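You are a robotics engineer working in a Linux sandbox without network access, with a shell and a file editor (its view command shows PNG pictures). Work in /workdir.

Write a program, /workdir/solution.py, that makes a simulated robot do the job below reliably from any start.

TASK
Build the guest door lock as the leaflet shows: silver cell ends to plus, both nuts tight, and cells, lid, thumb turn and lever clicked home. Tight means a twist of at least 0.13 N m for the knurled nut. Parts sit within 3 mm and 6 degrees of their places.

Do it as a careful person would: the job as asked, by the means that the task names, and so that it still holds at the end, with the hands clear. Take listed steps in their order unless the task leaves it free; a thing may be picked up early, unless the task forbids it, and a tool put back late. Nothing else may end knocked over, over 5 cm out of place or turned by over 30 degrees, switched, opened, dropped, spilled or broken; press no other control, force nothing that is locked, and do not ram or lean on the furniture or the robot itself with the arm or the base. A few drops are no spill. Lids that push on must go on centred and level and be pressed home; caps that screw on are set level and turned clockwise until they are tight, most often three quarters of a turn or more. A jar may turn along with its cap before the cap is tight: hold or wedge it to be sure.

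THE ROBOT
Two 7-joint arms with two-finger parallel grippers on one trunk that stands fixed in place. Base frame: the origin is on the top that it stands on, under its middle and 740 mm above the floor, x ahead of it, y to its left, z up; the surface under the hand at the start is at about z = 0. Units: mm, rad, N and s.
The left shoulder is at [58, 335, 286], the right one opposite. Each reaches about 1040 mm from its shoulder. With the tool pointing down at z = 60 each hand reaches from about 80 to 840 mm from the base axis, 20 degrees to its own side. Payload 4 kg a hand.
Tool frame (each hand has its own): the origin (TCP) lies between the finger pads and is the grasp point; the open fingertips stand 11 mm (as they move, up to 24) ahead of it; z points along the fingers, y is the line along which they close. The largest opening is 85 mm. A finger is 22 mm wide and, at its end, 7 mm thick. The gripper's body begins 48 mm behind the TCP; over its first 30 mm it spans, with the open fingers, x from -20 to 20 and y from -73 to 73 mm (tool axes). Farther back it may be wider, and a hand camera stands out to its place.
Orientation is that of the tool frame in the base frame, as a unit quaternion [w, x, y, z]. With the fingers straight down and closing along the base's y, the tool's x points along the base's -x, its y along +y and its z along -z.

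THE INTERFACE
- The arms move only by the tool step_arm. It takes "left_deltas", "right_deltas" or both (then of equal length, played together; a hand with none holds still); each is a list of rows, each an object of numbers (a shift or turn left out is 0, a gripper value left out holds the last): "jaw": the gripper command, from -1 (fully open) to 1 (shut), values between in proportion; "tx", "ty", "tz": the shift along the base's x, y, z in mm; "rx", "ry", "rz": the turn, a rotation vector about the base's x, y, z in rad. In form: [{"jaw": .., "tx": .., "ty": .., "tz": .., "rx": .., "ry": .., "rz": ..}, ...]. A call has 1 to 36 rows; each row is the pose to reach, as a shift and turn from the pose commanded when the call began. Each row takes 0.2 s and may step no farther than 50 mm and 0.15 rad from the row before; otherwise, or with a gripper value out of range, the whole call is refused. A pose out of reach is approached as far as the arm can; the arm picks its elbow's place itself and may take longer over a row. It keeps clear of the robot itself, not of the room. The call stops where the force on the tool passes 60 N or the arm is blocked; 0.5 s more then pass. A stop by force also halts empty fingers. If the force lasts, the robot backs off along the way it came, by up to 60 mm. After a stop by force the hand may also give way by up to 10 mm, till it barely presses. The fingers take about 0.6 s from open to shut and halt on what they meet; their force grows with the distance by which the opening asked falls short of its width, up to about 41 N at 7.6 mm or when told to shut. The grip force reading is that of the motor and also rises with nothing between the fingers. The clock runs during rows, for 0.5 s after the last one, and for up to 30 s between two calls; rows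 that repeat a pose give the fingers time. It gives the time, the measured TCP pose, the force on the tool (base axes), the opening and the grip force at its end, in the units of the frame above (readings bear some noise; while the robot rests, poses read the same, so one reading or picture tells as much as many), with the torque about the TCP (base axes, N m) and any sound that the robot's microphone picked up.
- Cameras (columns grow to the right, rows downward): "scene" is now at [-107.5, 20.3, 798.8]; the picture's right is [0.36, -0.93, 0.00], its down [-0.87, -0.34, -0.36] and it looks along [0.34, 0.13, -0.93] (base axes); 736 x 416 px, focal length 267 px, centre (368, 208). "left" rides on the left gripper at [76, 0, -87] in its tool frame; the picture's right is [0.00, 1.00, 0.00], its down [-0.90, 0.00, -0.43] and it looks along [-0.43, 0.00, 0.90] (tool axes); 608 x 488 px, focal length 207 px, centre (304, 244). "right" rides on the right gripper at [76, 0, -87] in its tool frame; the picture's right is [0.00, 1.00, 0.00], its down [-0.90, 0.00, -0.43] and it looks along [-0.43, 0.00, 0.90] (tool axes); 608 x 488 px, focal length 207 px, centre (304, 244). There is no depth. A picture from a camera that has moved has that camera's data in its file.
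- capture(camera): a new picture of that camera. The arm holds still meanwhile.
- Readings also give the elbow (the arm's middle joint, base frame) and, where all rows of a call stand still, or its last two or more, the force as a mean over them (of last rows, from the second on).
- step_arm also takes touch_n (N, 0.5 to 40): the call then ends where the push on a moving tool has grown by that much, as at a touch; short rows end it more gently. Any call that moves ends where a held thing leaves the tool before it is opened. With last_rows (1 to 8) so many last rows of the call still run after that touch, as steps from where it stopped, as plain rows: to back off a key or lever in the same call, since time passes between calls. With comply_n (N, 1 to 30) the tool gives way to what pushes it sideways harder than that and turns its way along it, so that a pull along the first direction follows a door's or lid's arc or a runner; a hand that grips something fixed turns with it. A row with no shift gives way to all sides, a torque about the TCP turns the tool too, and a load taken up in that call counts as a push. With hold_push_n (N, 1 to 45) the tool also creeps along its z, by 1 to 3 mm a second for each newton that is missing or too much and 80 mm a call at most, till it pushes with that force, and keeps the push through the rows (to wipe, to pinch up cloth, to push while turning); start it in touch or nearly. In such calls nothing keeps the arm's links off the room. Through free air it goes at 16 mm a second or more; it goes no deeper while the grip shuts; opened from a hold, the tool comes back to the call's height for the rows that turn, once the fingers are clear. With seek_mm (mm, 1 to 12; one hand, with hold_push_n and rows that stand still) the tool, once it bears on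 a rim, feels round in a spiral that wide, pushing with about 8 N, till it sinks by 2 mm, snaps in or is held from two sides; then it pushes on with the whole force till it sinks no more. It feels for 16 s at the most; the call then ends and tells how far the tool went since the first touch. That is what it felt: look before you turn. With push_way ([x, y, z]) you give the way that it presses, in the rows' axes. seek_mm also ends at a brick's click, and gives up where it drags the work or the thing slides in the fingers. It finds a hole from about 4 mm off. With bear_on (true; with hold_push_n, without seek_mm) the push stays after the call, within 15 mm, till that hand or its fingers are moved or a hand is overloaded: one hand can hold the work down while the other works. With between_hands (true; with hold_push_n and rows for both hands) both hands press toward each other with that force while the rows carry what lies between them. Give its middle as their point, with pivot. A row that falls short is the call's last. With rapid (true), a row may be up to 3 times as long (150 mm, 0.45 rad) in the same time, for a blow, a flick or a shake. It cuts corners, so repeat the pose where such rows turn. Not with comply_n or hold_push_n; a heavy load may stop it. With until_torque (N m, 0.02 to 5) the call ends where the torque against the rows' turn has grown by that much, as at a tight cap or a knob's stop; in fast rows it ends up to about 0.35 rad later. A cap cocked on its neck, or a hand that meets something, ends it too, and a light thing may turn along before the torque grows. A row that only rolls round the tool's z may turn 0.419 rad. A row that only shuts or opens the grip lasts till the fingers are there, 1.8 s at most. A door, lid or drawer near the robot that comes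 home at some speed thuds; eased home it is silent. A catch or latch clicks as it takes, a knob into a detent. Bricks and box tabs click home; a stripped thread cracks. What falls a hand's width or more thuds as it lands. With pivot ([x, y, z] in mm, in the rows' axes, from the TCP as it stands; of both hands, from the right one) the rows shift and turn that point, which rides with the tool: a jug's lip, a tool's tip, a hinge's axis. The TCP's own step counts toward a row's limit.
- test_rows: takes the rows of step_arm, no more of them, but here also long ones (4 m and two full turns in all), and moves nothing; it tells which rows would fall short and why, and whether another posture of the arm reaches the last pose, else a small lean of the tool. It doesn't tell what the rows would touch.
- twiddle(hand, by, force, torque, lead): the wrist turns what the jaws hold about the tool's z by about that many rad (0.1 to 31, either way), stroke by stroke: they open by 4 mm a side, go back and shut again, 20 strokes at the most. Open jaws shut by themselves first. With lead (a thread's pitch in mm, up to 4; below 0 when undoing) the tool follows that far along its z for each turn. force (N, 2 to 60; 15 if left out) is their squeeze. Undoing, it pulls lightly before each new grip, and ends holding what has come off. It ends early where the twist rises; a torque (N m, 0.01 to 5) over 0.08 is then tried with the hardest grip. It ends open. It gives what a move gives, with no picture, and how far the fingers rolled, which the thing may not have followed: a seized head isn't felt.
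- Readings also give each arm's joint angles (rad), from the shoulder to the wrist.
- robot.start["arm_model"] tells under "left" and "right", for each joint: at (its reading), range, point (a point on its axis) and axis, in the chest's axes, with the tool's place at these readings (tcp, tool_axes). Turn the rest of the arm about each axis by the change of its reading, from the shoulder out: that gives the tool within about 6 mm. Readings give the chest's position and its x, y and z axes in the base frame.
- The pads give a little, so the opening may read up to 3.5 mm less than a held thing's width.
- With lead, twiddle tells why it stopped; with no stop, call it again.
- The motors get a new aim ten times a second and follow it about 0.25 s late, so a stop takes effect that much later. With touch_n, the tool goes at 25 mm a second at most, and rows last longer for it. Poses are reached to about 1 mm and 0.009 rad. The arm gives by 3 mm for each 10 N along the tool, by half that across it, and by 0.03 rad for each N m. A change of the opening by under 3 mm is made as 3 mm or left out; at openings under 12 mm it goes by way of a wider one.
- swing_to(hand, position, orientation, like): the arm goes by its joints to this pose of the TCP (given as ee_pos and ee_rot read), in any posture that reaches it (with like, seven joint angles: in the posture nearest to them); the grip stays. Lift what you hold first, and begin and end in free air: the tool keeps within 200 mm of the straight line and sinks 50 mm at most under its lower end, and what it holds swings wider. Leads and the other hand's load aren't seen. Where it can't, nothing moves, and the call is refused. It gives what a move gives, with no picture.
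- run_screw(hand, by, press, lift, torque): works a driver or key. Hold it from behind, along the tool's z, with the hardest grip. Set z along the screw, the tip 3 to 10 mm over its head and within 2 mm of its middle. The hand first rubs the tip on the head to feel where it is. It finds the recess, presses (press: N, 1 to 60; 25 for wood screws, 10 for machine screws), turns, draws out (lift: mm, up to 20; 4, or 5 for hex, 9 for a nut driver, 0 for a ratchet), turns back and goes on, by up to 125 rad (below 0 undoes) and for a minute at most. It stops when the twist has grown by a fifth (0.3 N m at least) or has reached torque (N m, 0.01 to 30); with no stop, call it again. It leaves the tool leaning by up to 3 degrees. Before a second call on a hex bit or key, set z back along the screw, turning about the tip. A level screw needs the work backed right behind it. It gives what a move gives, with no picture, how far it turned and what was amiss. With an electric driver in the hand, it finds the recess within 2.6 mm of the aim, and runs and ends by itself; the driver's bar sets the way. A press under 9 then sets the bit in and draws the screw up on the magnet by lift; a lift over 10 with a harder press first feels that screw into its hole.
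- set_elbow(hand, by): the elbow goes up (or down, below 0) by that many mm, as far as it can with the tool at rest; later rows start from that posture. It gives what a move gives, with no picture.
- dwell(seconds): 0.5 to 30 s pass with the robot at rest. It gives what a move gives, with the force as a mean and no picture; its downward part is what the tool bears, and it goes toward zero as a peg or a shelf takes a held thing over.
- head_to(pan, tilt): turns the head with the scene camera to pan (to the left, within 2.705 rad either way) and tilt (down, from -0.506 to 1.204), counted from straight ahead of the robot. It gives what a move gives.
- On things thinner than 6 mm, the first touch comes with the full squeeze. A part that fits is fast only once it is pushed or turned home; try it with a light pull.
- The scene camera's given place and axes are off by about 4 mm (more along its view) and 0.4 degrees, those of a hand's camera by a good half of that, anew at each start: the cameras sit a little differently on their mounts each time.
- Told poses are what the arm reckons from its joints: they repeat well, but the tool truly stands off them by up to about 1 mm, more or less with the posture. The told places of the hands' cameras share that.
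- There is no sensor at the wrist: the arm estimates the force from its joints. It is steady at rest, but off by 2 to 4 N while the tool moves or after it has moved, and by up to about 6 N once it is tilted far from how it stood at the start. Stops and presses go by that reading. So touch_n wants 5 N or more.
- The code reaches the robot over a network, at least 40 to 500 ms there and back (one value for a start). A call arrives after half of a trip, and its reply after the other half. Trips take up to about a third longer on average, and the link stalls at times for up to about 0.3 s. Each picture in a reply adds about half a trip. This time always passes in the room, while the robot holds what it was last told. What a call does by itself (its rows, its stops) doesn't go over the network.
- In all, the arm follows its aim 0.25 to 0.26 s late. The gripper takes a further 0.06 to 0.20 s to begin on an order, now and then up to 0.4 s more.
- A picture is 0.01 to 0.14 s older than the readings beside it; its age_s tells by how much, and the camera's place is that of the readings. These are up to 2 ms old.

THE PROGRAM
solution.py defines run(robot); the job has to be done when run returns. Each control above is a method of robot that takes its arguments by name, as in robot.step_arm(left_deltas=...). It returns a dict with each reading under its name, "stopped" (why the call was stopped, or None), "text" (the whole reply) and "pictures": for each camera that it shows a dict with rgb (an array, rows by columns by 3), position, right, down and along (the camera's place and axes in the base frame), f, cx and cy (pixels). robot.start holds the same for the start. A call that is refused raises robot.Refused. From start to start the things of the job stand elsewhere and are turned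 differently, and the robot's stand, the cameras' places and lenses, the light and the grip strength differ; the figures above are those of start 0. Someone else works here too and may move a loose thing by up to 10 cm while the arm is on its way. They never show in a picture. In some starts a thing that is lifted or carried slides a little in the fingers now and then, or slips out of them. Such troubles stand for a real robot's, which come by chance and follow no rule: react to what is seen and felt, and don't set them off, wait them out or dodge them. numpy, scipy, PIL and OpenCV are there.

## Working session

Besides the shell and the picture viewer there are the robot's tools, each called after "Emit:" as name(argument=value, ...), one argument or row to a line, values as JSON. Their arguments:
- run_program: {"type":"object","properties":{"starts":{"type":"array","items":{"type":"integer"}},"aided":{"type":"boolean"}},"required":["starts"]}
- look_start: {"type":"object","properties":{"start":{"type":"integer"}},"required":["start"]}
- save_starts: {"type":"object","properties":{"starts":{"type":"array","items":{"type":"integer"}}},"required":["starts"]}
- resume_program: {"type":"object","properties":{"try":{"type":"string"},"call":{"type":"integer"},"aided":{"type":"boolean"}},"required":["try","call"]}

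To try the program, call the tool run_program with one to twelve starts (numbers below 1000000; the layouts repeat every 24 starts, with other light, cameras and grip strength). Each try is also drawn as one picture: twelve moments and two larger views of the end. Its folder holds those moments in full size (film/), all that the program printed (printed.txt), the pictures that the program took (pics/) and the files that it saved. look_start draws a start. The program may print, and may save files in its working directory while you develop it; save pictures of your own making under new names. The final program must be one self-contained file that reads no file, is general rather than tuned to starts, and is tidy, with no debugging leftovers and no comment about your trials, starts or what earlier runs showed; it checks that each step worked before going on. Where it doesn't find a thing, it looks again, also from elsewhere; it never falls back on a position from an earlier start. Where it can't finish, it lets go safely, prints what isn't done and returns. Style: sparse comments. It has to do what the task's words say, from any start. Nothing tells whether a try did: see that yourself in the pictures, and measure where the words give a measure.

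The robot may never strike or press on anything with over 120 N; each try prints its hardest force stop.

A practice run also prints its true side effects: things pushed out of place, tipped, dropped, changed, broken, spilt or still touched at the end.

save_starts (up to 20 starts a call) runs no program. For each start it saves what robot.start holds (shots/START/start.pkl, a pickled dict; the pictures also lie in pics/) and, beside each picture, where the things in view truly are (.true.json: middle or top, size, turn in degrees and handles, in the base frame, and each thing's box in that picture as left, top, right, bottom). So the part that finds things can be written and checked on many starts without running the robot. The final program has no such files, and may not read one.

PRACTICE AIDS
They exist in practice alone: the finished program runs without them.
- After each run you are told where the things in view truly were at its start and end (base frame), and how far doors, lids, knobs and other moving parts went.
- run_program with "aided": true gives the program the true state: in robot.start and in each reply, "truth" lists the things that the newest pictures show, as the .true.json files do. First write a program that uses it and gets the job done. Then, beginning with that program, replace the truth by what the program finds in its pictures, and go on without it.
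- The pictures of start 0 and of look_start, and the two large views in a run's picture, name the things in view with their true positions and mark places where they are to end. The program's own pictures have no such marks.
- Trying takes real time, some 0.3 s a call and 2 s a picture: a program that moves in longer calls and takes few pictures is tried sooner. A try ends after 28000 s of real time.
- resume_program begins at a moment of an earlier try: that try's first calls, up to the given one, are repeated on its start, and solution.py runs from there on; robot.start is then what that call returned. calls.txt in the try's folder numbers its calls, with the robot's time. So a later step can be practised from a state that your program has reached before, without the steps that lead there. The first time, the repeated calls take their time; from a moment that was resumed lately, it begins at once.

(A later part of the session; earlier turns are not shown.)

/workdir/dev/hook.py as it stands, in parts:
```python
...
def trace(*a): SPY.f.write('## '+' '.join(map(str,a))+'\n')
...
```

Emit:
run_program(
  starts=[192,193,194,195,196,197,198,199,200,201,202,203],
  aided=true,
)

```text
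start 192: the program ran to its end; ended at 2710 s after 1279 calls; force stops 0; side effects: none; picture: runs/022_start192/film.png
truly, at the start (base frame, mm): spring cassette middle [413.0, 304.0, 7.0], turned 92.0 degrees; lock circuit board middle [112.0, 153.0, 7.0], turned 43.0 degrees; square spindle middle [477.0, 405.0, 41.0], turned -93.0 degrees; brass tailpiece middle [474.0, 355.0, 34.0], turned -93.0 degrees; cell holder middle [216.0, 415.0, 7.0], turned 88.0 degrees; lock cover middle [484.0, 9.0, 13.0], turned 59.0 degrees; lock cell middle [279.0, 596.0, 7.0], turned 92.0 degrees; lock cell middle [381.0, 404.0, 7.0], turned -149.0 degrees; lock cell middle [147.0, 290.0, 7.0], turned 30.0 degrees; lock cell middle [231.0, 278.0, 7.0], turned -139.0 degrees; knurled nut middle [596.0, -234.0, 7.0], turned 86.0 degrees; battery lid middle [308.0, -367.0, 13.0], turned -104.0 degrees; thumb turn middle [370.0, -205.0, 11.0], turned 7.0 degrees; door lever middle [115.0, -152.0, 11.0], turned -108.0 degrees; oil can middle [710.0, 550.0, 93.0], turned -70.0 degrees; spindle block middle [474.0, 355.0, 13.0], turned -93.0 degrees
truly, at the end (base frame, mm): brass tailpiece middle [450.0, 214.0, 3.0], turned -11.0 degrees; cell holder middle [295.0, -40.0, 72.0], turned -90.0 degrees; lock cover middle [295.0, 114.0, 74.0], turned -90.0 degrees; lock cell middle [279.0, 596.0, 7.0], turned 92.0 degrees; lock cell middle [307.0, -15.0, 76.0], turned -88.0 degrees; lock cell middle [147.0, 290.0, 7.0], turned 30.0 degrees; lock cell middle [231.0, 278.0, 7.0], turned -139.0 degrees; knurled nut middle [274.0, -149.0, 7.0], turned 15.0 degrees; knurled nut middle [295.0, 190.0, 99.0], turned 160.0 degrees; battery lid middle [482.0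, 7.0, 13.0], turned 90.0 degrees; thumb turn middle [295.0, 108.0, 98.0], turned 90.0 degrees; door lever middle [346.0, 152.0, 110.0], turned -90.0 degrees
The lock tailp- cell+ nut+ lid- lever+
real 2951 s, cpu 221 s, 291 MB

start 193: the program ran to its end; ended at 2270 s after 1114 calls; force stops 0; side effects: none; picture: runs/022_start193/film.png
truly, at the start (base frame, mm): spring cassette middle [523.0, 439.0, 7.0], turned 115.0 degrees; lock circuit board middle [365.0, 254.0, 7.0], turned -96.0 degrees; square spindle middle [499.0, 260.0, 41.0], turned -70.0 degrees; brass tailpiece middle [516.0, 213.0, 34.0], turned -70.0 degrees; cell holder middle [244.0, 294.0, 7.0], turned 29.0 degrees; lock cover middle [385.0, -369.0, 13.0], turned 69.0 degrees; lock cell middle [148.0, 446.0, 7.0], turned 13.0 degrees; lock cell middle [335.0, 475.0, 7.0], turned -3.0 degrees; lock cell middle [322.0, 152.0, 7.0], turned 18.0 degrees; lock cell middle [366.0, 331.0, 7.0], turned 101.0 degrees; knurled nut middle [133.0, -299.0, 7.0], turned 158.0 degrees; knurled nut middle [358.0, -540.0, 7.0], turned 118.0 degrees; battery lid middle [258.0, -543.0, 13.0], turned 111.0 degrees; thumb turn middle [421.0, -187.0, 11.0], turned 164.0 degrees; door lever middle [497.0, 37.0, 11.0], turned 71.0 degrees; cell rest middle [333.0, 433.0, 5.0], turned -109.0 degrees
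truly, at the end (base frame, mm): cell holder middle [295.0, -140.0, 72.0], turned -90.0 degrees; lock cover middle [295.0, 14.0, 74.0], turned -90.0 degrees; lock cell middle [335.0, 475.0, 7.0], turned -3.0 degrees; lock cell middle [322.0, 152.0, 7.0], turned 18.0 degrees; lock cell middle [307.0, -115.0, 76.0], turned -88.0 degrees; knurled nut middle [133.0, -299.0, 7.0], turned 158.0 degrees; knurled nut middle [295.0, 90.0, 99.0], turned -158.0 degrees; battery lid middle [342.0, -408.0, 13.0], turned -135.0 degrees; thumb turn middle [295.0, 8.0, 98.0], turned -90.0 degrees; door lever middle [346.0, 52.0, 110.0], turned -90.0 degrees
The lock board+ spind+ holde+ lid- lever+
real 2587 s, cpu 195 s, 291 MB

start 194: the program ran to its end; ended at 1429 s after 491 calls; force stops 0; side effects: annex oil can was pushed out of place; picture: runs/022_start194/film.png
truly, at the start (base frame, mm): spring cassette middle [101.0, 26.0, 7.0], turned 34.0 degrees; lock circuit board middle [422.0, -364.0, 7.0], turned 130.0 degrees; square spindle middle [475.0, -25.0, 41.0], turned -73.0 degrees; brass tailpiece middle [490.0, -72.0, 34.0], turned -73.0 degrees; cell holder middle [250.0, -129.0, 7.0], turned 4.0 degrees; lock cover middle [359.0, -614.0, 13.0], turned -10.0 degrees; lock cell middle [518.0, 77.0, 7.0], turned -29.0 degrees; lock cell middle [479.0, -271.0, 7.0], turned 60.0 degrees; lock cell middle [387.0, -45.0, 7.0], turned -69.0 degrees; lock cell middle [466.0, 142.0, 7.0], turned -60.0 degrees; knurled nut middle [578.0, -660.0, 7.0], turned 123.0 degrees; knurled nut middle [263.0, -702.0, 7.0], turned 75.0 degrees; battery lid middle [221.0, -834.0, 13.0], turned 142.0 degrees; thumb turn middle [434.0, -719.0, 11.0],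 turned 86.0 degrees; door lever middle [121.0, -537.0, 11.0], turned -73.0 degrees; spindle block middle [490.0, -72.0, 13.0], turned -73.0 degrees
truly, at the end (base frame, mm): lock cover middle [295.0, -286.0, 74.0], turned -90.0 degrees; lock cell middle [479.0, -271.0, 7.0], turned 60.0 degrees; lock cell middle [387.0, -45.0, 7.0], turned -69.0 degrees; lock cell middle [466.0, 142.0, 7.0], turned -60.0 degrees; knurled nut middle [578.0, -660.0, 7.0], turned 123.0 degrees; knurled nut middle [295.0, -210.0, 99.0], turned 158.0 degrees; battery lid middle [295.0, -442.0, 74.0], turned -90.0 degrees; thumb turn middle [295.0, -292.0, 98.0], turned 90.0 degrees; door lever middle [346.0, -249.0, 110.0], turned -91.0 degrees
The lock casse+ tailp+ holde+ cover+ lid+
real 1732 s, cpu 161 s, 291 MB

start 195: the program ran to its end; ended at 2114 s after 836 calls; force stops 0; side effects: none; picture: runs/022_start195/film.png
truly, at the start (base frame, mm): spring cassette middle [240.0, 318.0, 7.0], turned -74.0 degrees; lock circuit board middle [483.0, 406.0, 7.0], turned 127.0 degrees; square spindle middle [492.0, 289.0, 41.0], turned -83.0 degrees; brass tailpiece middle [499.0, 239.0, 34.0], turned -83.0 degrees; cell holder middle [180.0, 50.0, 7.0], turned -55.0 degrees; lock cover middle [492.0, -5.0, 13.0], turned 85.0 degrees; lock cell middle [359.0, 177.0, 7.0], turned 162.0 degrees; lock cell middle [227.0, 448.0, 7.0], turned -34.0 degrees; lock cell middle [293.0, 210.0, 7.0], turned -121.0 degrees; lock cell middle [423.0, 204.0, 7.0], turned -79.0 degrees; knurled nut middle [430.0, -553.0, 7.0], turned 45.0 degrees; knurled nut middle [168.0, -491.0, 7.0], turned 66.0 degrees; battery lid middle [118.0, -173.0, 13.0], turned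 116.0 degrees; thumb turn middle [384.0, -497.0, 11.0], turned -145.0 degrees; door lever middle [412.0, -292.0, 18.0], turned 107.0 degrees; cell rest middle [340.0, 385.0, 5.0], turned -90.0 degrees
truly, at the end (base frame, mm): cell holder middle [295.0, -140.0, 72.0], turned -90.0 degrees; lock cover middle [295.0, 14.0, 74.0], turned -90.0 degrees; lock cell middle [359.0, 177.0, 7.0], turned 162.0 degrees; lock cell middle [227.0, 448.0, 7.0], turned -34.0 degrees; lock cell middle [293.0, 210.0, 7.0], turned -121.0 degrees; lock cell middle [307.0, -116.0, 76.0], turned -89.0 degrees; knurled nut middle [295.0, 90.0, 99.0], turned 128.0 degrees; knurled nut middle [356.0, -677.0, 7.0], turned 47.0 degrees; battery lid middle [487.0, -8.0, 13.0], turned 135.0 degrees; thumb turn middle [295.0, 8.0, 98.0], turned -90.0 degrees; door lever middle [346.0, 52.0, 110.0], turned -90.0 degrees
The lock casse+ board+ tailp+ nut+ lid-
real 2350 s, cpu 221 s, 292 MB

start 196: the program ran to its end; ended at 4983 s after 1703 calls; force stops 0; side effects: none; picture: runs/022_start196/film.png
truly, at the start (base frame, mm): spring cassette middle [366.0, 36.0, 7.0], turned 160.0 degrees; lock circuit board middle [234.0, 216.0, 7.0], turned -11.0 degrees; square spindle middle [416.0, 288.0, 41.0], turned -88.0 degrees; brass tailpiece middle [418.0, 238.0, 34.0], turned -88.0 degrees; cell holder middle [251.0, 308.0, 7.0], turned 178.0 degrees; lock cover middle [310.0, -232.0, 13.0], turned 0.0 degrees; lock cell middle [505.0, 471.0, 7.0], turned 67.0 degrees; lock cell middle [340.0, 250.0, 7.0], turned 87.0 degrees; lock cell middle [155.0, 392.0, 7.0], turned -142.0 degrees; lock cell middle [233.0, 482.0, 16.0], turned 52.0 degrees; knurled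 nut middle [359.0, -287.0, 7.0], turned -101.0 degrees; knurled nut middle [184.0, -408.0, 7.0], turned 83.0 degrees; battery lid middle [264.0, -369.0, 13.0], turned -114.0 degrees; thumb turn middle [320.0, -484.0, 11.0], turned -37.0 degrees; door lever middle [457.0, -298.0, 18.0], turned -170.0 degrees; leaflet middle [615.0, 72.0, 133.0], turned -103.0 degrees
truly, at the end (base frame, mm): spring cassette middle [245.0, 102.0, 72.0], turned 90.0 degrees; square spindle middle [132.0, -65.0, 4.0], turned -36.0 degrees; lock cover middle [245.0, 64.0, 74.0], turned -90.0 degrees; lock cell middle [505.0, 471.0, 7.0], turned 67.0 degrees; lock cell middle [155.0, 392.0, 7.0], turned -142.0 degrees; lock cell middle [233.0, 482.0, 16.0], turned 52.0 degrees; knurled nut middle [245.0, 140.0, 99.0], turned -40.0 degrees; battery lid middle [245.0, -92.0, 74.0], turned -90.0 degrees; thumb turn middle [245.0, 58.0, 98.0], turned -90.0 degrees; door lever middle [309.0, 100.0, 57.0], turned -92.0 degrees
The lock board+ spind- nut+ thumb+ lever-
real 4718 s, cpu 716 s, 290 MB

start 197: the program ran to its end; ended at 2750 s after 875 calls; force stops 0; side effects: none; picture: runs/022_start197/film.png
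truly, at the start (base frame, mm): spring cassette middle [312.0, 87.0, 7.0], turned -97.0 degrees; lock circuit board middle [399.0, -124.0, 7.0], turned 106.0 degrees; square spindle middle [401.0, 188.0, 41.0], turned -84.0 degrees; brass tailpiece middle [407.0, 139.0, 34.0], turned -84.0 degrees; cell holder middle [53.0, 176.0, 7.0], turned -85.0 degrees; lock cover middle [299.0, -471.0, 13.0], turned 0.0 degrees; lock cell middle [303.0, 221.0, 16.0], turned 132.0 degrees; lock cell middle [473.0, 295.0, 7.0], turned 165.0 degrees; lock cell middle [166.0, 222.0, 7.0], turned 9.0 degrees; lock cell middle [381.0, 321.0, 7.0], turned -70.0 degrees; knurled nut middle [552.0, -526.0, 7.0], turned 116.0 degrees; knurled nut middle [357.0, -339.0, 7.0], turned 47.0 degrees; battery lid middle [227.0, -598.0, 13.0], turned -5.0 degrees; thumb turn middle [415.0, -602.0, 11.0], turned 111.0 degrees; door lever middle [470.0, -237.0, 11.0], turned -58.0 degrees; leaflet middle [641.0, -166.0, 133.0], turned -89.0 degrees
truly, at the end (base frame, mm): square spindle middle [428.0, -113.0, 4.0], turned 90.0 degrees; brass tailpiece middle [393.0, 19.0, 3.0], turned 127.0 degrees; lock cover middle [245.0, -136.0, 74.0], turned -90.0 degrees; lock cell middle [303.0, 221.0, 16.0], turned 132.0 degrees; lock cell middle [473.0, 295.0, 7.0], turned 165.0 degrees; lock cell middle [166.0, 222.0, 7.0], turned 9.0 degrees; knurled nut middle [245.0, -60.0, 99.0], turned 147.0 degrees; knurled nut middle [357.0, -339.0, 7.0], turned 47.0 degrees; battery lid middle [245.0, -292.0, 74.0], turned -90.0 degrees; thumb turn middle [245.0, -142.0, 98.0], turned 90.0 degrees; door lever middle [211.0, 112.0, 11.0], turned -137.0 degrees
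The lock spind- tailp- nut+ lid+ thumb+ lever!
real 2856 s, cpu 358 s, 284 MB

start 198: the program ran to its end; ended at 11324 s after 4124 calls; force stops 0; side effects: none; picture: runs/022_start198/film.png
truly, at the start (base frame, mm): spring cassette middle [483.0, 171.0, 7.0], turned 175.0 degrees; lock circuit board middle [206.0, 188.0, 7.0], turned -110.0 degrees; square spindle middle [529.0, 101.0, 41.0], turned -86.0 degrees; brass tailpiece middle [533.0, 51.0, 34.0], turned -86.0 degrees; cell holder middle [421.0, -187.0, 7.0], turned -14.0 degrees; lock cover middle [292.0, -473.0, 13.0], turned 5.0 degrees; lock cell middle [323.0, -42.0, 7.0], turned -21.0 degrees; lock cell middle [345.0, 195.0, 7.0], turned -11.0 degrees; lock cell middle [333.0, 59.0, 7.0], turned 48.0 degrees; lock cell middle [119.0, 103.0, 7.0], turned -121.0 degrees; knurled nut middle [552.0, -570.0, 7.0], turned 179.0 degrees; knurled nut middle [392.0, -730.0, 7.0], turned 86.0 degrees; battery lid middle [192.0, -704.0, 13.0], turned 29.0 degrees; thumb turn middle [103.0, -463.0, 11.0], turned 6.0 degrees; door lever middle [519.0, -426.0, 16.0], turned -54.0 degrees; spindle block middle [533.0, 51.0, 13.0], turned -86.0 degrees
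truly, at the end (base frame, mm): spring cassette middle [295.0, -148.0, 72.0], turned 180.0 degrees; square spindle middle [357.0, -97.0, 65.0], turned 150.0 degrees; cell holder middle [414.0, 44.0, 7.0], turned -92.0 degrees; lock cover middle [295.0, -186.0, 74.0], turned -90.0 degrees; lock cell middle [323.0, -42.0, 7.0], turned -21.0 degrees; lock cell middle [312.0, -317.0, 72.0], turned -90.0 degrees; lock cell middle [293.0, -316.0, 72.0], turned -89.0 degrees; lock cell middle [279.0, -316.0, 72.0], turned -90.0 degrees; knurled nut middle [295.0, -110.0, 99.0], turned -121.0 degrees; knurled nut middle [194.0, -47.0, 8.0], turned -120.0 degrees; battery lid middle [412.0, -377.0, 46.0], turned 179.0 degrees; thumb turn middle [295.0, -192.0, 98.0], turned 90.0 degrees; door lever middle [367.0, -147.0, 53.0], turned -93.0 degrees
The lock tailp+ holde- cell! cover+ nut+ lid- lever!
real 10233 s, cpu 1667 s, 304 MB

start 199: the program ran to its end; ended at 1582 s after 613 calls; force stops 0; side effects: none; picture: runs/022_start199/film.png
truly, at the start (base frame, mm): spring cassette middle [238.0, 256.0, 7.0], turned -148.0 degrees; lock circuit board middle [437.0, 79.0, 7.0], turned 108.0 degrees; square spindle middle [408.0, 252.0, 41.0], turned -76.0 degrees; brass tailpiece middle [420.0, 203.0, 34.0], turned -76.0 degrees; cell holder middle [272.0, 152.0, 7.0], turned 52.0 degrees; lock cover middle [297.0, -342.0, 13.0], turned -6.0 degrees; lock cell middle [307.0, 269.0, 7.0], turned -83.0 degrees; lock cell middle [112.0, 121.0, 7.0], turned 169.0 degrees; lock cell middle [311.0, 420.0, 7.0], turned -117.0 degrees; lock cell middle [238.0, 425.0, 7.0], turned 135.0 degrees; knurled nut middle [559.0, -538.0, 7.0], turned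 38.0 degrees; knurled nut middle [23.0, -141.0, 7.0], turned -174.0 degrees; battery lid middle [287.0, -471.0, 13.0], turned 16.0 degrees; door lever middle [352.0, -86.0, 11.0], turned -118.0 degrees; cell rest middle [290.0, 335.0, 5.0], turned -90.0 degrees; spindle block middle [420.0, 203.0, 13.0], turned -76.0 degrees
truly, at the end (base frame, mm): spring cassette middle [245.0, 2.0, 72.0], turned 180.0 degrees; square spindle middle [245.0, 2.0, 80.0], turned 90.0 degrees; lock cover middle [245.0, -36.0, 74.0], turned -90.0 degrees; lock cell middle [360.0, 118.0, 7.0], turned 111.0 degrees; lock cell middle [311.0, 420.0, 7.0], turned -117.0 degrees; lock cell middle [238.0, 425.0, 7.0], turned 135.0 degrees; knurled nut middle [245.0, 40.0, 99.0], turned 128.0 degrees; knurled nut middle [468.0, -64.0, 8.0], turned -161.0 degrees; battery lid middle [245.0, -192.0, 74.0], turned -90.0 degrees; thumb turn middle [245.0, -42.0, 98.0], turned 90.0 degrees; door lever middle [296.0, 2.0, 110.0], turned -90.0 degrees
The lock spind+ tailp+ cell+ cover+ nut+
real 1892 s, cpu 160 s, 271 MB

start 200: the program ran to its end; ended at 1877 s after 723 calls; force stops 0; side effects: none; picture: runs/022_start200/film.png
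truly, at the start (base frame, mm): spring cassette middle [407.0, -234.0, 7.0], turned 34.0 degrees; lock circuit board middle [443.0, -96.0, 7.0], turned 102.0 degrees; square spindle middle [318.0, 65.0, 41.0], turned -96.0 degrees; brass tailpiece middle [313.0, 15.0, 34.0], turned -96.0 degrees; cell holder middle [199.0, 60.0, 7.0], turned 11.0 degrees; lock cover middle [268.0, -524.0, 13.0], turned -3.0 degrees; lock cell middle [70.0, -160.0, 7.0], turned 101.0 degrees; lock cell middle [338.0, 241.0, 7.0], turned 153.0 degrees; lock cell middle [445.0, 128.0, 7.0], turned 47.0 degrees; lock cell middle [170.0, 230.0, 7.0], turned -84.0 degrees; knurled nut middle [37.0, -425.0, 7.0], turned 174.0 degrees; knurled nut middle [402.0, -451.0, 7.0], turned 85.0 degrees; battery lid middle [62.0, -659.0, 13.0], turned -117.0 degrees; thumb turn middle [161.0, -763.0, 11.0], turned 127.0 degrees; door lever middle [389.0, -733.0, 11.0], turned 146.0 degrees; leaflet middle [603.0, -155.0, 133.0], turned -83.0 degrees
truly, at the end (base frame, mm): spring cassette middle [245.0, -198.0, 72.0], turned 0.0 degrees; lock circuit board middle [245.0, -280.0, 75.0], turned -91.0 degrees; cell holder middle [245.0, -390.0, 72.0], turned -90.0 degrees; lock cover middle [413.0, -88.0, 13.0], turned -89.0 degrees; lock cell middle [70.0, -160.0, 7.0], turned 101.0 degrees; lock cell middle [338.0, 241.0, 7.0], turned 153.0 degrees; lock cell middle [445.0, 128.0, 7.0], turned 47.0 degrees; knurled nut middle [37.0, -425.0, 7.0], turned 174.0 degrees; knurled nut middle [245.0, -160.0, 99.0], turned 144.0 degrees; battery lid middle [245.0, -392.0, 74.0], turned -90.0 degrees; thumb turn middle [245.0, -242.0, 98.0], turned -90.0 degrees; door lever middle [296.0, -198.0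, 110.0], turned -90.0 degrees
The lock board+ tailp+ holde+ cover- lever+
real 2301 s, cpu 301 s, 291 MB

start 201: the program ran to its end; ended at 3808 s after 1578 calls; force stops 0; side effects: annex oil can was pushed out of place; picture: runs/022_start201/film.png
truly, at the start (base frame, mm): spring cassette middle [291.0, 102.0, 7.0], turned -91.0 degrees; lock circuit board middle [363.0, 106.0, 7.0], turned -89.0 degrees; square spindle middle [445.0, 203.0, 41.0], turned -92.0 degrees; brass tailpiece middle [443.0, 153.0, 34.0], turned -92.0 degrees; cell holder middle [163.0, 208.0, 7.0], turned -131.0 degrees; lock cover middle [299.0, -450.0, 13.0], turned 8.0 degrees; lock cell middle [355.0, 174.0, 7.0], turned -64.0 degrees; lock cell middle [513.0, 364.0, 7.0], turned 111.0 degrees; lock cell middle [461.0, 309.0, 7.0], turned 72.0 degrees; lock cell middle [552.0, 317.0, 7.0], turned 86.0 degrees; knurled nut middle [250.0, -534.0, 7.0], turned 75.0 degrees; battery lid middle [111.0, -173.0, 13.0], turned -89.0 degrees; thumb turn middle [479.0, -654.0, 11.0], turned 41.0 degrees; door lever middle [424.0, -103.0, 11.0], turned -115.0 degrees; cell rest middle [340.0, 285.0, 5.0], turned -90.0 degrees; spindle block middle [443.0, 153.0, 13.0], turned -92.0 degrees
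truly, at the end (base frame, mm): spring cassette middle [295.0, -48.0, 72.0], turned -90.0 degrees; square spindle middle [295.0, -48.0, 80.0], turned -90.0 degrees; cell holder middle [295.0, -240.0, 72.0], turned -90.0 degrees; lock cover middle [294.0, -86.0, 74.0], turned -90.0 degrees; lock cell middle [342.0, 97.0, 7.0], turned 14.0 degrees; lock cell middle [513.0, 364.0, 7.0], turned 111.0 degrees; lock cell middle [306.0, -216.0, 76.0], turned -88.0 degrees; lock cell middle [552.0, 317.0, 7.0], turned 86.0 degrees; knurled nut middle [295.0, -10.0, 99.0], turned 162.0 degrees; battery lid middle [157.0, -57.0, 13.0], turned -90.0 degrees; thumb turn middle [295.0, -92.0, 98.0], turned -90.0 degrees; door lever middle [346.0, -48.0, 110.0], turned -90.0 degrees
The lock holde+ cover+ lid- thumb+ lever+
real 3743 s, cpu 410 s, 292 MB

start 202: the program ran to its end; ended at 3040 s after 1218 calls; force stops 0; side effects: none; picture: runs/022_start202/film.png
truly, at the start (base frame, mm): spring cassette middle [541.0, -222.0, 7.0], turned -151.0 degrees; lock circuit board middle [488.0, -329.0, 7.0], turned 44.0 degrees; square spindle middle [454.0, 4.0, 41.0], turned -80.0 degrees; brass tailpiece middle [463.0, -45.0, 34.0], turned -80.0 degrees; cell holder middle [347.0, -31.0, 7.0], turned 24.0 degrees; lock cover middle [401.0, -650.0, 13.0], turned -119.0 degrees; lock cell middle [170.0, -103.0, 7.0], turned -2.0 degrees; lock cell middle [394.0, -132.0, 7.0], turned -62.0 degrees; lock cell middle [510.0, 90.0, 7.0], turned 1.0 degrees; lock cell middle [95.0, 88.0, 7.0], turned 20.0 degrees; knurled nut middle [283.0, -651.0, 7.0], turned -109.0 degrees; knurled nut middle [422.0, -498.0, 7.0], turned -44.0 degrees; thumb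 turn middle [280.0, -837.0, 11.0], turned 9.0 degrees; door lever middle [588.0, -609.0, 17.0], turned -43.0 degrees; lever rest middle [558.0, -558.0, 20.0], turned -161.0 degrees; spindle block middle [463.0, -45.0, 13.0], turned -80.0 degrees
truly, at the end (base frame, mm): lock circuit board middle [74.0, -1.0, 7.0], turned -17.0 degrees; cell holder middle [295.0, -440.0, 72.0], turned -90.0 degrees; lock cover middle [294.0, -286.0, 74.0], turned -90.0 degrees; lock cell middle [170.0, -103.0, 7.0], turned -2.0 degrees; lock cell middle [394.0, -132.0, 7.0], turned -62.0 degrees; lock cell middle [306.0, -416.0, 76.0], turned -88.0 degrees; lock cell middle [95.0, 88.0, 7.0], turned 20.0 degrees; knurled nut middle [295.0, -210.0, 99.0], turned -21.0 degrees; knurled nut middle [422.0, -498.0, 7.0], turned -44.0 degrees; battery lid middle [298.0, -672.0, 13.0], turned 45.0 degrees; thumb turn middle [295.0, -292.0, 98.0], turned 90.0 degrees; door lever middle [346.0, -248.0, 110.0], turned -90.0 degrees
The lock casse+ board- tailp+ cover+ lid-
real 3244 s, cpu 274 s, 290 MB

start 203: the program ran to its end; ended at 2026 s after 982 calls; force stops 0; side effects: none; picture: runs/022_start203/film.png
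truly, at the start (base frame, mm): spring cassette middle [296.0, 24.0, 7.0], turned 135.0 degrees; lock circuit board middle [499.0, -158.0, 7.0], turned -52.0 degrees; square spindle middle [485.0, 93.0, 41.0], turned -95.0 degrees; brass tailpiece middle [481.0, 43.0, 34.0], turned -95.0 degrees; cell holder middle [520.0, 266.0, 7.0], turned -72.0 degrees; lock cover middle [288.0, -500.0, 13.0], turned -22.0 degrees; lock cell middle [278.0, 141.0, 16.0], turned -164.0 degrees; lock cell middle [398.0, 71.0, 7.0], turned -38.0 degrees; lock cell middle [154.0, -63.0, 7.0], turned -86.0 degrees; lock cell middle [408.0, -178.0, 7.0], turned -18.0 degrees; knurled nut middle [260.0, -753.0, 7.0], turned 128.0 degrees; knurled nut middle [428.0, -722.0, 7.0], turned 0.0 degrees; battery lid middle [101.0, -620.0, 13.0], turned -162.0 degrees; thumb turn middle [461.0, -652.0, 11.0], turned 45.0 degrees; door lever middle [316.0, -646.0, 11.0], turned -91.0 degrees; lever rest middle [495.0, -500.0, 20.0], turned 180.0 degrees
truly, at the end (base frame, mm): cell holder middle [295.0, -340.0, 72.0], turned -90.0 degrees; lock cover middle [294.0, -186.0, 74.0], turned -90.0 degrees; lock cell middle [272.0, 163.0, 16.0], turned -158.0 degrees; lock cell middle [545.0, -35.0, 7.0], turned -79.0 degrees; lock cell middle [154.0, -63.0, 7.0], turned -86.0 degrees; lock cell middle [306.0, -316.0, 76.0], turned -88.0 degrees; knurled nut middle [295.0, -110.0, 99.0], turned -142.0 degrees; knurled nut middle [246.0, -356.0, 69.0], turned 5.0 degrees; battery lid middle [487.0, -306.0, 13.0], turned 90.0 degrees; thumb turn middle [295.0, -192.0, 98.0], turned 90.0 degrees; door lever middle [346.0, -148.0, 110.0], turned -90.0 degrees
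The lock tailp+ cell+ nut+ lid- lever+
real 2344 s, cpu 174 s, 290 MB
```

```bash
cd /workdir; cat > dev/us.sh <<'EOF'
#!/bin/bash
# us.sh RUN kind [N]: the story after the upset of that kind
grep '^##' /workdir/runs/$1/trace.txt | grep -v "joints\|  at \[" | awk -v k="UPSET $2" 'index($0,k){f=1} f' | head -${3:-30} | sed 's/^## //; s/  */ /g' | cut -c1-${W:-175}
EOF
chmod +x dev/us.sh; for s in $(seq 192 203); do echo == $s; grep '^##' runs/022_start$s/trace.txt | grep -A3 "UPSET" | grep "UPSET\|closer" | sed 's/^## //; s/  */ /g' | cut -c1-150; done
```

```text
== 192
UPSET tailpiece rot 0.30 [486.53 190.94 74.47]
 closer tailpiece [445.82 207.81 3.45] up [ 1. -0. 0.] [0.91 0.71 0.01] TRUE[-0.8 0.2 -0.4] yaw-148.0 tilt90 z[0.0, 6.0]
UPSET cell rot 1.20 [390.91 579.09 156.09]
 closer cell [451.28 463.27 6.87] up [ 0. -0. 1.] [0.9 0.52 0.03] TRUE[ 0.7 -1.3 0.1] yaw-59.0 tilt159 z[-2.0, 16.0]
UPSET trouble it found no way there; nothing moved
 closer nut [452.17 -72.78 6.68] up [-0. -0. 1.] [0.76 0.39 0. ] TRUE[-1.2 -0.2 0.3] yaw131.0 tilt0 z[0.0, 14.0]
UPSET lid rot 2.14 [451.22 97.38 153.35]
 closer lid [434.54 165.76 21.7 ] up [-0.09 -0.1 0.99] [0.84 0.63 0.06] TRUE[-0.5 0.2 0.3] yaw-53.0 tilt172 z[0.0, 43.0]
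UPSET lever rot 0.28 [152.2 54.59 102.94]
 closer lever [133.12 19.75 22.56] up [-0. -0. -1.] [0.88 0.45 0.01] TRUE[-0.1 -0.8 0.4] yaw118.0 tilt179 z[-1.0, 46.0]
== 193
UPSET trouble the fingers met something
 closer board [364.96 253.99 6.32] up [ 0. -0. 1.] [0.78 0.75 0.01] TRUE[0. 0. 0.7] yaw-96.0 tilt0 z[0.0, 13.0]
UPSET spindle rot 0.30 [611.17 295.96 105.94]
 closer spindle [607.07 328.94 4.15] up [1. 0. 0.] [0.89 0.66 0.08] TRUE[ 0.9 1.1 -0.2] yaw-4.0 tilt90 z[0.0, 8.0]
UPSET trouble it found no way there; nothing moved
 closer holder [538.17 427.66 6.3 ] up [ 0. -0. 1.] [0.92 0.53 0. ] TRUE[-0.2 0.3 0.7] yaw44.0 tilt0 z[0.0, 14.0]
UPSET lid rot 0.79 [152.14 -59.45 150.7 ]
 closer lid [ 97.19 -149.26 12.67] up [-0. 0. 1.] [0.74 0.69 0. ] TRUE[-0.2 -0.7 0.3] yaw173.0 tilt180 z[0.0, 26.0]
UPSET lever rot 0.28 [468.65 106.79 72.21]
 closer lever [490.24 120.22 11.83] up [ 1. -0.03 0. ] [0.84 0.53 0.02] TRUE[-2.2 -3.2 -0.8] yaw66.0 tilt90 z[-4.0, 27.0]
== 194
UPSET trouble it found no way there; nothing moved
 closer cassette [317.57 197. 7.26] up [-0. -0. 1.] [0.61 0.56 0.02] TRUE[ 0.4 -0. -0.3] yaw45.0 tilt0 z[0.0, 14.0]
UPSET tailpiece rot 1.19 [636.55 157.48 65.26]
 closer tailpiece [633.41 156.31 3.22] up [ 1. -0. -0.] [0.91 0.74 0. ] TRUE[ 0.6 -0.3 -0.2] yaw-151.0 tilt90 z[0.0, 6.0]
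UPSET trouble the fingers missed it
 closer holder [ 326.11 -130.43 6.11] up [-0. -0. 1.] [0.94 0.48 0.07] TRUE[ 0.9 -0.6 0.9] yaw2.0 tilt0 z[0.0, 14.0]
UPSET trouble it found no way there; nothing moved
 closer cover [ 497.72 -407.57 11.48] up [-0. 0. 1.] [0.97 0.84 0. ] TRUE[ 1.3 -0.4 1.5] yaw46.0 tilt0 z[0.0, 26.0]
UPSET lid over rot 1.45 [ 381.4 -224.34 138.55]
 closer lid [ 485.42 -200.2 26.83] up [-0. -1. -0.] [0.9 0.69 0.03] TRUE[1.6 0.2 1.2] yaw20.0 tilt90 z[0.0, 56.0]
== 195
UPSET cassette rot 1.46 [455.73 116.45 127.68]
UPSET board rot 0.78 [596.52 357.55 95.96]
 closer board [603.63 348.5 6.62] up [ 0. -0. 1.] [0.76 0.66 0. ] TRUE[ 0.4 -0.5 0.4] yaw-82.0 tilt0 z[0.0, 13.0]
UPSET tailpiece rot 0.31 [502.4 403.16 94.73]
 closer tailpiece [492.6 420.35 3.29] up [1. 0. 0.] [0.92 0.65 0. ] TRUE[-0.6 0.7 -0.3] yaw120.0 tilt90 z[0.0, 6.0]
UPSET nut rot 1.46 [ 131.68 -633.18 87.4 ]
UPSET lid rot 1.46 [ 484.3 -109.57 148.59]
 closer lid [427.55 -87.44 13.71] up [0. 0. 1.] [0.79 0.45 0.02] TRUE[ 3.5 0.4 -0.7] yaw180.0 tilt180 z[0.0, 26.0]
== 196
UPSET board rot 0.79 [422.28 47.61 102.06]
 closer board [422.96 39.37 6.48] up [-0. -0. 1.] [0.79 0.81 0. ] TRUE[ 0. -0.4 0.5] yaw34.0 tilt0 z[0.0, 13.0]
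UPSET spindle over rot 0.30 [164.78 -45.48 110.09]
 closer spindle [131.66 -64.81 4.22] up [1. 0. 0.] [0.8 0.83 0.03] TRUE[ 0.3 -0.2 -0.2] yaw-36.0 tilt90 z[0.0, 8.0]
UPSET nut rot 0.82 [ 252.01 -534.36 89.2 ]
 closer nut [ 203.02 -540.25 8.72] up [1. 0. 0.] [0.61 0.36 0.02] TRUE[-3. 1.2 -0.7] yaw-19.0 tilt90 z[-3.0, 20.0]
UPSET thumb turn rot 1.46 [ 350.08 -589.42 68.06]
 closer thumb turn [ 341.69 -562.6 9.17] up [-0. 0.93 -0.36] [0.89 0.58 0. ] TRUE[-0.7 -0.4 -0.2] yaw48.0 tilt111 z[-6.0, 24.0]
UPSET lever rot 0.29 [380.1 57.47 107.94]
 closer lever [360.45 38.46 11.1 ] up [ 1. -0.03 -0. ] [0.9 0.5 0.02] TRUE[ 0.5 -0.5 -0.1] yaw-75.0 tilt90 z[-4.0, 27.0]
== 197
UPSET spindle over rot 0.30 [ 311.71 -199.56 110.71]
 closer spindle [ 429.37 -112.65 3.74] up [ 1. -0. 0.] [0.84 0.6 0.03] TRUE[-1.4 -0.4 0.3] yaw90.0 tilt90 z[0.0, 8.0]
UPSET trouble it slipped out
UPSET trouble it found no way there; nothing moved
 closer nut [ 431.45 -296.22 6.6 ] up [-0. -0. 1.] [0.88 0.48 0. ] TRUE[-0.4 -0.8 0.4] yaw88.0 tilt0 z[0.0, 14.0]
UPSET lid rot 0.78 [ 276.26 -521.52 109.27]
 closer lid [ 213.62 -543.95 13.09] up [ 0. -0. 1.] [0.96 0.8 0. ] TRUE[ 0.4 -0. -0.1] yaw21.0 tilt0 z[0.0, 26.0]
UPSET trouble it found no way there; nothing moved
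== 198
UPSET tailpiece rot 1.20 [ 486.86 -113.12 79.94]
 closer tailpiece [ 486.24 -166.42 3.01] up [ 1. -0. 0.] [0.92 0.83 0.02] TRUE[ 0.8 -1.6 -0. ] yaw7.0 tilt90 z[0.0, 6.0]
UPSET holder rot 1.47 [432.93 126.53 136.91]
UPSET cover rot 1.47 [ 313.86 -857.92 160.45]
 closer cover [ 192.68 -836.87 27.02] up [ 0. -1. -0.] [0.93 0.75 0.01] TRUE[-0.7 -0.1 1. ] yaw158.0 tilt90 z[0.0, 56.0]
UPSET nut over rot 1.46 [ 192.01 -176.01 154.2 ]
 closer nut [195.05 -44.59 6.62] up [-0. -0. 1.] [0.75 0.33 0. ] TRUE[-1. -2.4 1.4] yaw-120.0 tilt90 z[-3.0, 20.0]
UPSET lid over rot 1.46 [ 244.25 -377.65 144.26]
== 199
UPSET spindle rot 0.29 [529.17 266.53 102.36]
 closer spindle [524.46 288.12 3.99] up [ 1. 0. -0.] [0.89 0.79 0.04] TRUE[ 0.5 -0.1 0. ] yaw102.0 tilt90 z[0.0, 8.0]
UPSET tailpiece rot 1.19 [517.41 301.52 91.07]
 closer tailpiece [523.32 289.42 3.26] up [1. 0. 0.] [0.94 0.74 0. ] TRUE[-0.3 0.6 -0.3] yaw-84.0 tilt90 z[0.0, 6.0]
UPSET cell rot 0.29 [355.13 129.6 59.35]
 closer cell [361.01 116.68 6.97] up [ 0. -0. 1.] [0.95 0.71 0.03] TRUE[-1. 1.3 0. ] yaw111.0 tilt3 z[0.0, 14.0]
UPSET cover rot 0.79 [ 450.38 -561.61 126.46]
 closer cover [ 434.41 -510.15 13.35] up [-0. -0. -1.] [0.84 0.66 0. ] TRUE[ 2.6 2.2 -0.4] yaw-141.0 tilt180 z[0.0, 26.0]
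UPSET nut rot 0.75 [424.8 25.54 69.9 ]
 closer nut [467.77 -63.7 8.56] up [ 1. 0. -0.] [0.79 0.54 0. ] TRUE[ 0.2 -0.3 -0.6] yaw-161.0 tilt90 z[-3.0, 20.0]
== 200
UPSET board rot 0.79 [ 417.49 -314.01 92.51]
 closer board [ 355.69 -229.2 6.57] up [-0. -0. -1.] [0.97 0.47 0.03] TRUE[-0.7 0.2 0.4] yaw159.0 tilt180 z[0.0, 13.0]
UPSET trouble stopped in row 9 (left hand): the arm was blocked (upper arm on something outside); the commanded pose is now the measured one
 closer tailpiece [462.57 256.24 2.89] up [1. 0. 0.] [0.92 0.59 0.01] TRUE[ 0.4 -0.2 0.1] yaw-90.0 tilt90 z[0.0, 6.0]
UPSET trouble it found no way there; nothing moved
 closer holder [411.38 -86.26 6.46] up [ 0. -0. 1.] [0.84 0.53 0. ] TRUE[-1.4 1.3 0.5] yaw-45.0 tilt0 z[0.0, 14.0]
UPSET cover over rot 0.78 [ 241.73 -293.81 182.79]
 closer cover [ 214.9 -291.4 73.02] up [-0. -0. 1.] [0.79 0.15 0.14] TRUE[-10.9 -6.6 6. ] yaw24.0 tilt13 z[44.0, 114.0]
UPSET lever rot 1.19 [ 322.23 -699.05 129.96]
 closer lever [ 308.87 -621.72 11.34] up [-1. -0.03 0. ] [0.94 0.53 0.01] TRUE[ 1.1 0.7 -0.3] yaw-65.0 tilt90 z[-4.0, 27.0]
== 201
UPSET trouble it found no way there; nothing moved
 closer holder [278.75 123.53 4.27] up [-0. 0. -1.] [0.91 0.76 0. ] TRUE[ 0.2 -0.5 2.7] yaw-180.0 tilt0 z[0.0, 14.0]
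UPSET trouble it slipped out
UPSET lid rot 1.61 [147.1 -63.68 186.03]
 closer lid [143.33 -9.71 13.29] up [-0. 0. 1.] [0.74 0.67 0.02] TRUE[-0.3 -0.3 -0.3] yaw-141.0 tilt180 z[0.0, 26.0]
UPSET thumb turn over rot 1.46 [ 350.74 -256.77 155.14]
 closer thumb turn [ 339.89 -226.12 70.98] up [ 0. -0. 1.] [0.88 0.38 0.1 ] TRUE[ 2.1 2.1 -1. ] yaw-65.0 tilt111 z[55.0, 85.0]
UPSET trouble it found no way there; nothing moved
 closer lever [450.15 -88.3 11.19] up [ 1. -0.03 0. ] [0.93 0.46 0.01] TRUE[ 1.8 0.3 -0.2] yaw-90.0 tilt90 z[-4.0, 27.0]
== 202
UPSET cassette rot 2.13 [318.39 218.99 100.36]
 closer cassette [340.98 108.98 6.91] up [-0. -0. 1.] [0.69 0.68 0.11] TRUE[0. 0. 0.1] yaw179.0 tilt0 z[0.0, 14.0]
UPSET board rot 2.14 [178.62 -16.97 104.26]
 closer board [74.57 -1.78 6.19] up [ 0. -0. 1.] [0.64 0.71 0. ] TRUE[-0.6 0.8 0.8] yaw-17.0 tilt0 z[0.0, 13.0]
UPSET trouble stopped in row 10 (left hand): the arm was blocked (upper arm on something outside); the commanded pose is now the measured one
 closer tailpiece [610.99 147.98 3.42] up [1. 0. 0.] [0.92 0.7 0.01] TRUE[ 0. 0. -0.4] yaw45.0 tilt90 z[0.0, 6.0]
UPSET cover rot 2.13 [ 447.99 -734.77 145.51]
 closer cover [ 387.23 -795.26 13.61] up [-0. -0. -1.] [0.81 0.65 0.01] TRUE[ 1.8 2.3 -0.6] yaw-137.0 tilt180 z[0.0, 26.0]
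UPSET lid rot 1.46 [ 141.13 -658.15 120.33]
 closer lid [ 236.59 -657.93 13.23] up [ 0. -0. 1.] [0.64 0.71 0.01] TRUE[ 0.4 -0.1 -0.2] yaw-12.0 tilt180 z[0.0, 26.0]
== 203
UPSET tailpiece rot 0.29 [169.98 54.34 91.56]
 closer tailpiece [186.9 39.38 3.24] up [ 1. -0. 0.] [0.94 0.72 0.01] TRUE[ 0.1 -0.4 -0.2] yaw-42.0 tilt90 z[0.0, 6.0]
UPSET cell rot 1.20 [540.31 -6.72 108.35]
 closer cell [545.01 -34.09 6.79] up [ 0. -0. 1.] [0.94 0.63 0.09] TRUE[-0. -0.9 0.2] yaw-79.0 tilt2 z[0.0, 14.0]
UPSET nut over rot 2.14 [ 246.12 -362.11 108.73]
 closer nut [ 245.73 -355.27 69.73] up [1. 0. 0.] [0.38 0.63 0.02] TRUE[ 0.3 -0.7 -0.7] yaw5.0 tilt90 z[58.0, 81.0]
UPSET lid rot 1.46 [323.71 21.37 150.13]
 closer lid [222.28 124.72 20.64] up [ 0.01 -0.25 0.97] [0.67 0.62 0.04] TRUE[-0.3 0.3 -0.6] yaw122.0 tilt166 z[0.0, 39.0]
UPSET lever over rot 1.20 [ 282.28 -370.34 157.63]
 closer lever [ 230.32 -486.78 10.93] up [-1. -0.03 -0. ] [0.92 0.52 0.01] TRUE[-0.3 -1.2 0.1] yaw166.0 tilt90 z[-4.0, 27.0]
```

```bash
cd /workdir; ls; wc -l src/*.py; cat dev/hook.py; cat dev/build.sh
```

```text
__pycache__
dev
old
pics
runs
shots
solution.py
src
start0
    80 src/a_geom.py
   148 src/b_shape.py
    24 src/c2_grip.py
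   119 src/c_models.py
   203 src/d_view.py
   165 src/e_find.py
   277 src/g_arm.py
   185 src/h_plan.py
   148 src/k_bench.py
   312 src/m_search.py
   354 src/p_job.py
  2015 total


import pickle as _pk, time as _tm, traceback as _tb
Lookout.log=type('L',(),{'append':lambda s,x:0})()
NAMES={'spring cassette':'cassette','lock circuit board':'board','square spindle':'spindle','brass tailpiece':'tailpiece','cell holder':'holder','lock cover':'cover','lock cell':'cell','knurled nut':'nut','battery lid':'lid','thumb turn':'thumb turn','door lever':'lever','lever rest':'rest','cell rest':'rest','spindle block':'block'}
def _snap():
    j=globals().get('JOB')
    if not j or not j.door: return None
    ls=lambda T:[(t.kind,t.pose) for t in T]
    return dict(door=j.door.pose,fitted=ls(j.fitted),loose=ls(j.loose),missing=ls(j.missing),clutter=j.clutter.astype('f2'),fixtures=j.fixtures,
        arms=[(a.camera.pose,j.loose.index(a.load) if a.load in j.loose else None,a.hold,a.parked) for a in j.arms])
class _Spy:
    def __init__(s, robot):
        s._r=robot; s.start=robot.start; s.Refused=robot.Refused; s.k=0; s.lf=open('log.pkl','wb'); _pk.dump(robot.start,s.lf); s.last=robot.start; s.n=0; s.truth=robot.start.get('truth'); s.f=open('trace.txt','w'); s.t0=_tm.time()
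    def off(s,part):
        c=[t for t in s.truth or [] if NAMES.get(t['name'])==part.kind]
        if not c: return ''
        t=min(c,key=lambda t:norm(part.middle-t['centre']))
        return f"TRUE{np.round(t['centre']-part.middle,1)} yaw{t['yaw']} tilt{t['tilt']} z{t['foot_top_z']}"
    def __getattr__(s,name):
        def f(**k):
            try: r=getattr(s._r,name)(**k)
            except s.Refused as e:
                s.f.write(f'   REFUSED {name} {e}\n'); raise
            s.n+=1
            if r.get('truth') is not None: s.truth=r['truth']
            if name=='capture':
                c=k['camera']; _pk.dump(dict(n=s.n,h=c,pic=r['pictures'][c],last={a:b for a,b in s.last.items() if a not in('pictures','text','arm_model')},truth=r.get('truth'),tag=globals().get('TAG'),job=_snap()),s.lf); s.lf.flush(); s.k+=1
                s.f.write(f'{s.n} capture {c} #{s.k-1}\n')
            elif name=='test_rows': s.f.write(f"{s.n} test {r['text'][:150]}\n")
            else:
                s.last=r; h=k.get('hand') or ('left' if 'left_deltas' in k else 'right')
                known=('time','left_','right_','chest','head pan','left joints','right joints')
                extra=' | '.join(l for l in r['text'].split('\n') if not l.startswith(known))
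                o={a:b for a,b in k.items() if not a.endswith('deltas') and a not in('hand','like','orientation','position')}
                s.f.write(f"{s.n} t{r['time']} {name[:5]} {h[0]} {o or ''} p{r[h+'_ee_pos']} F{r[h+'_contact_force']} w{r[h+'_opening']} g{r[h+'_finger_force']} ey{r[h+'_elbow'][1]} {extra.replace('the force on the tool changed by as much as was asked','TOUCH').split('; the commanded')[0][:330]}\n")
            s.f.flush()
            return r
        return f
_print=print
def print(*a):
    (_print if str(a[0]).startswith(('The lock','Stopped')) else len)(' '.join(map(str,a))[:90]); SPY.f.write('## '+' '.join(map(str,a))+'\n')
def trace(*a): SPY.f.write('## '+' '.join(map(str,a))+'\n')
_run=run
def run(robot):
    global SPY
    SPY=_Spy(robot); np.set_printoptions(precision=2,suppress=True,linewidth=170)
    try: globals().get('trial',_run)(SPY)
    finally:
        import resource; _print('real %.0f s, cpu %.0f s, %d MB'%(_tm.time()-SPY.t0,_tm.process_time(),resource.getrusage(0).ru_maxrss/1024))
#!/bin/bash
# build.sh [trial.py] -> dev build ; build.sh final -> clean build
cd /workdir
if [ "$1" = final ]; then cat src/*.py | grep -v '# dbg$' > solution.py; else cat src/*.py "$@" dev/hook.py > solution.py; fi
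python3 -m py_compile solution.py && wc -l solution.py
```

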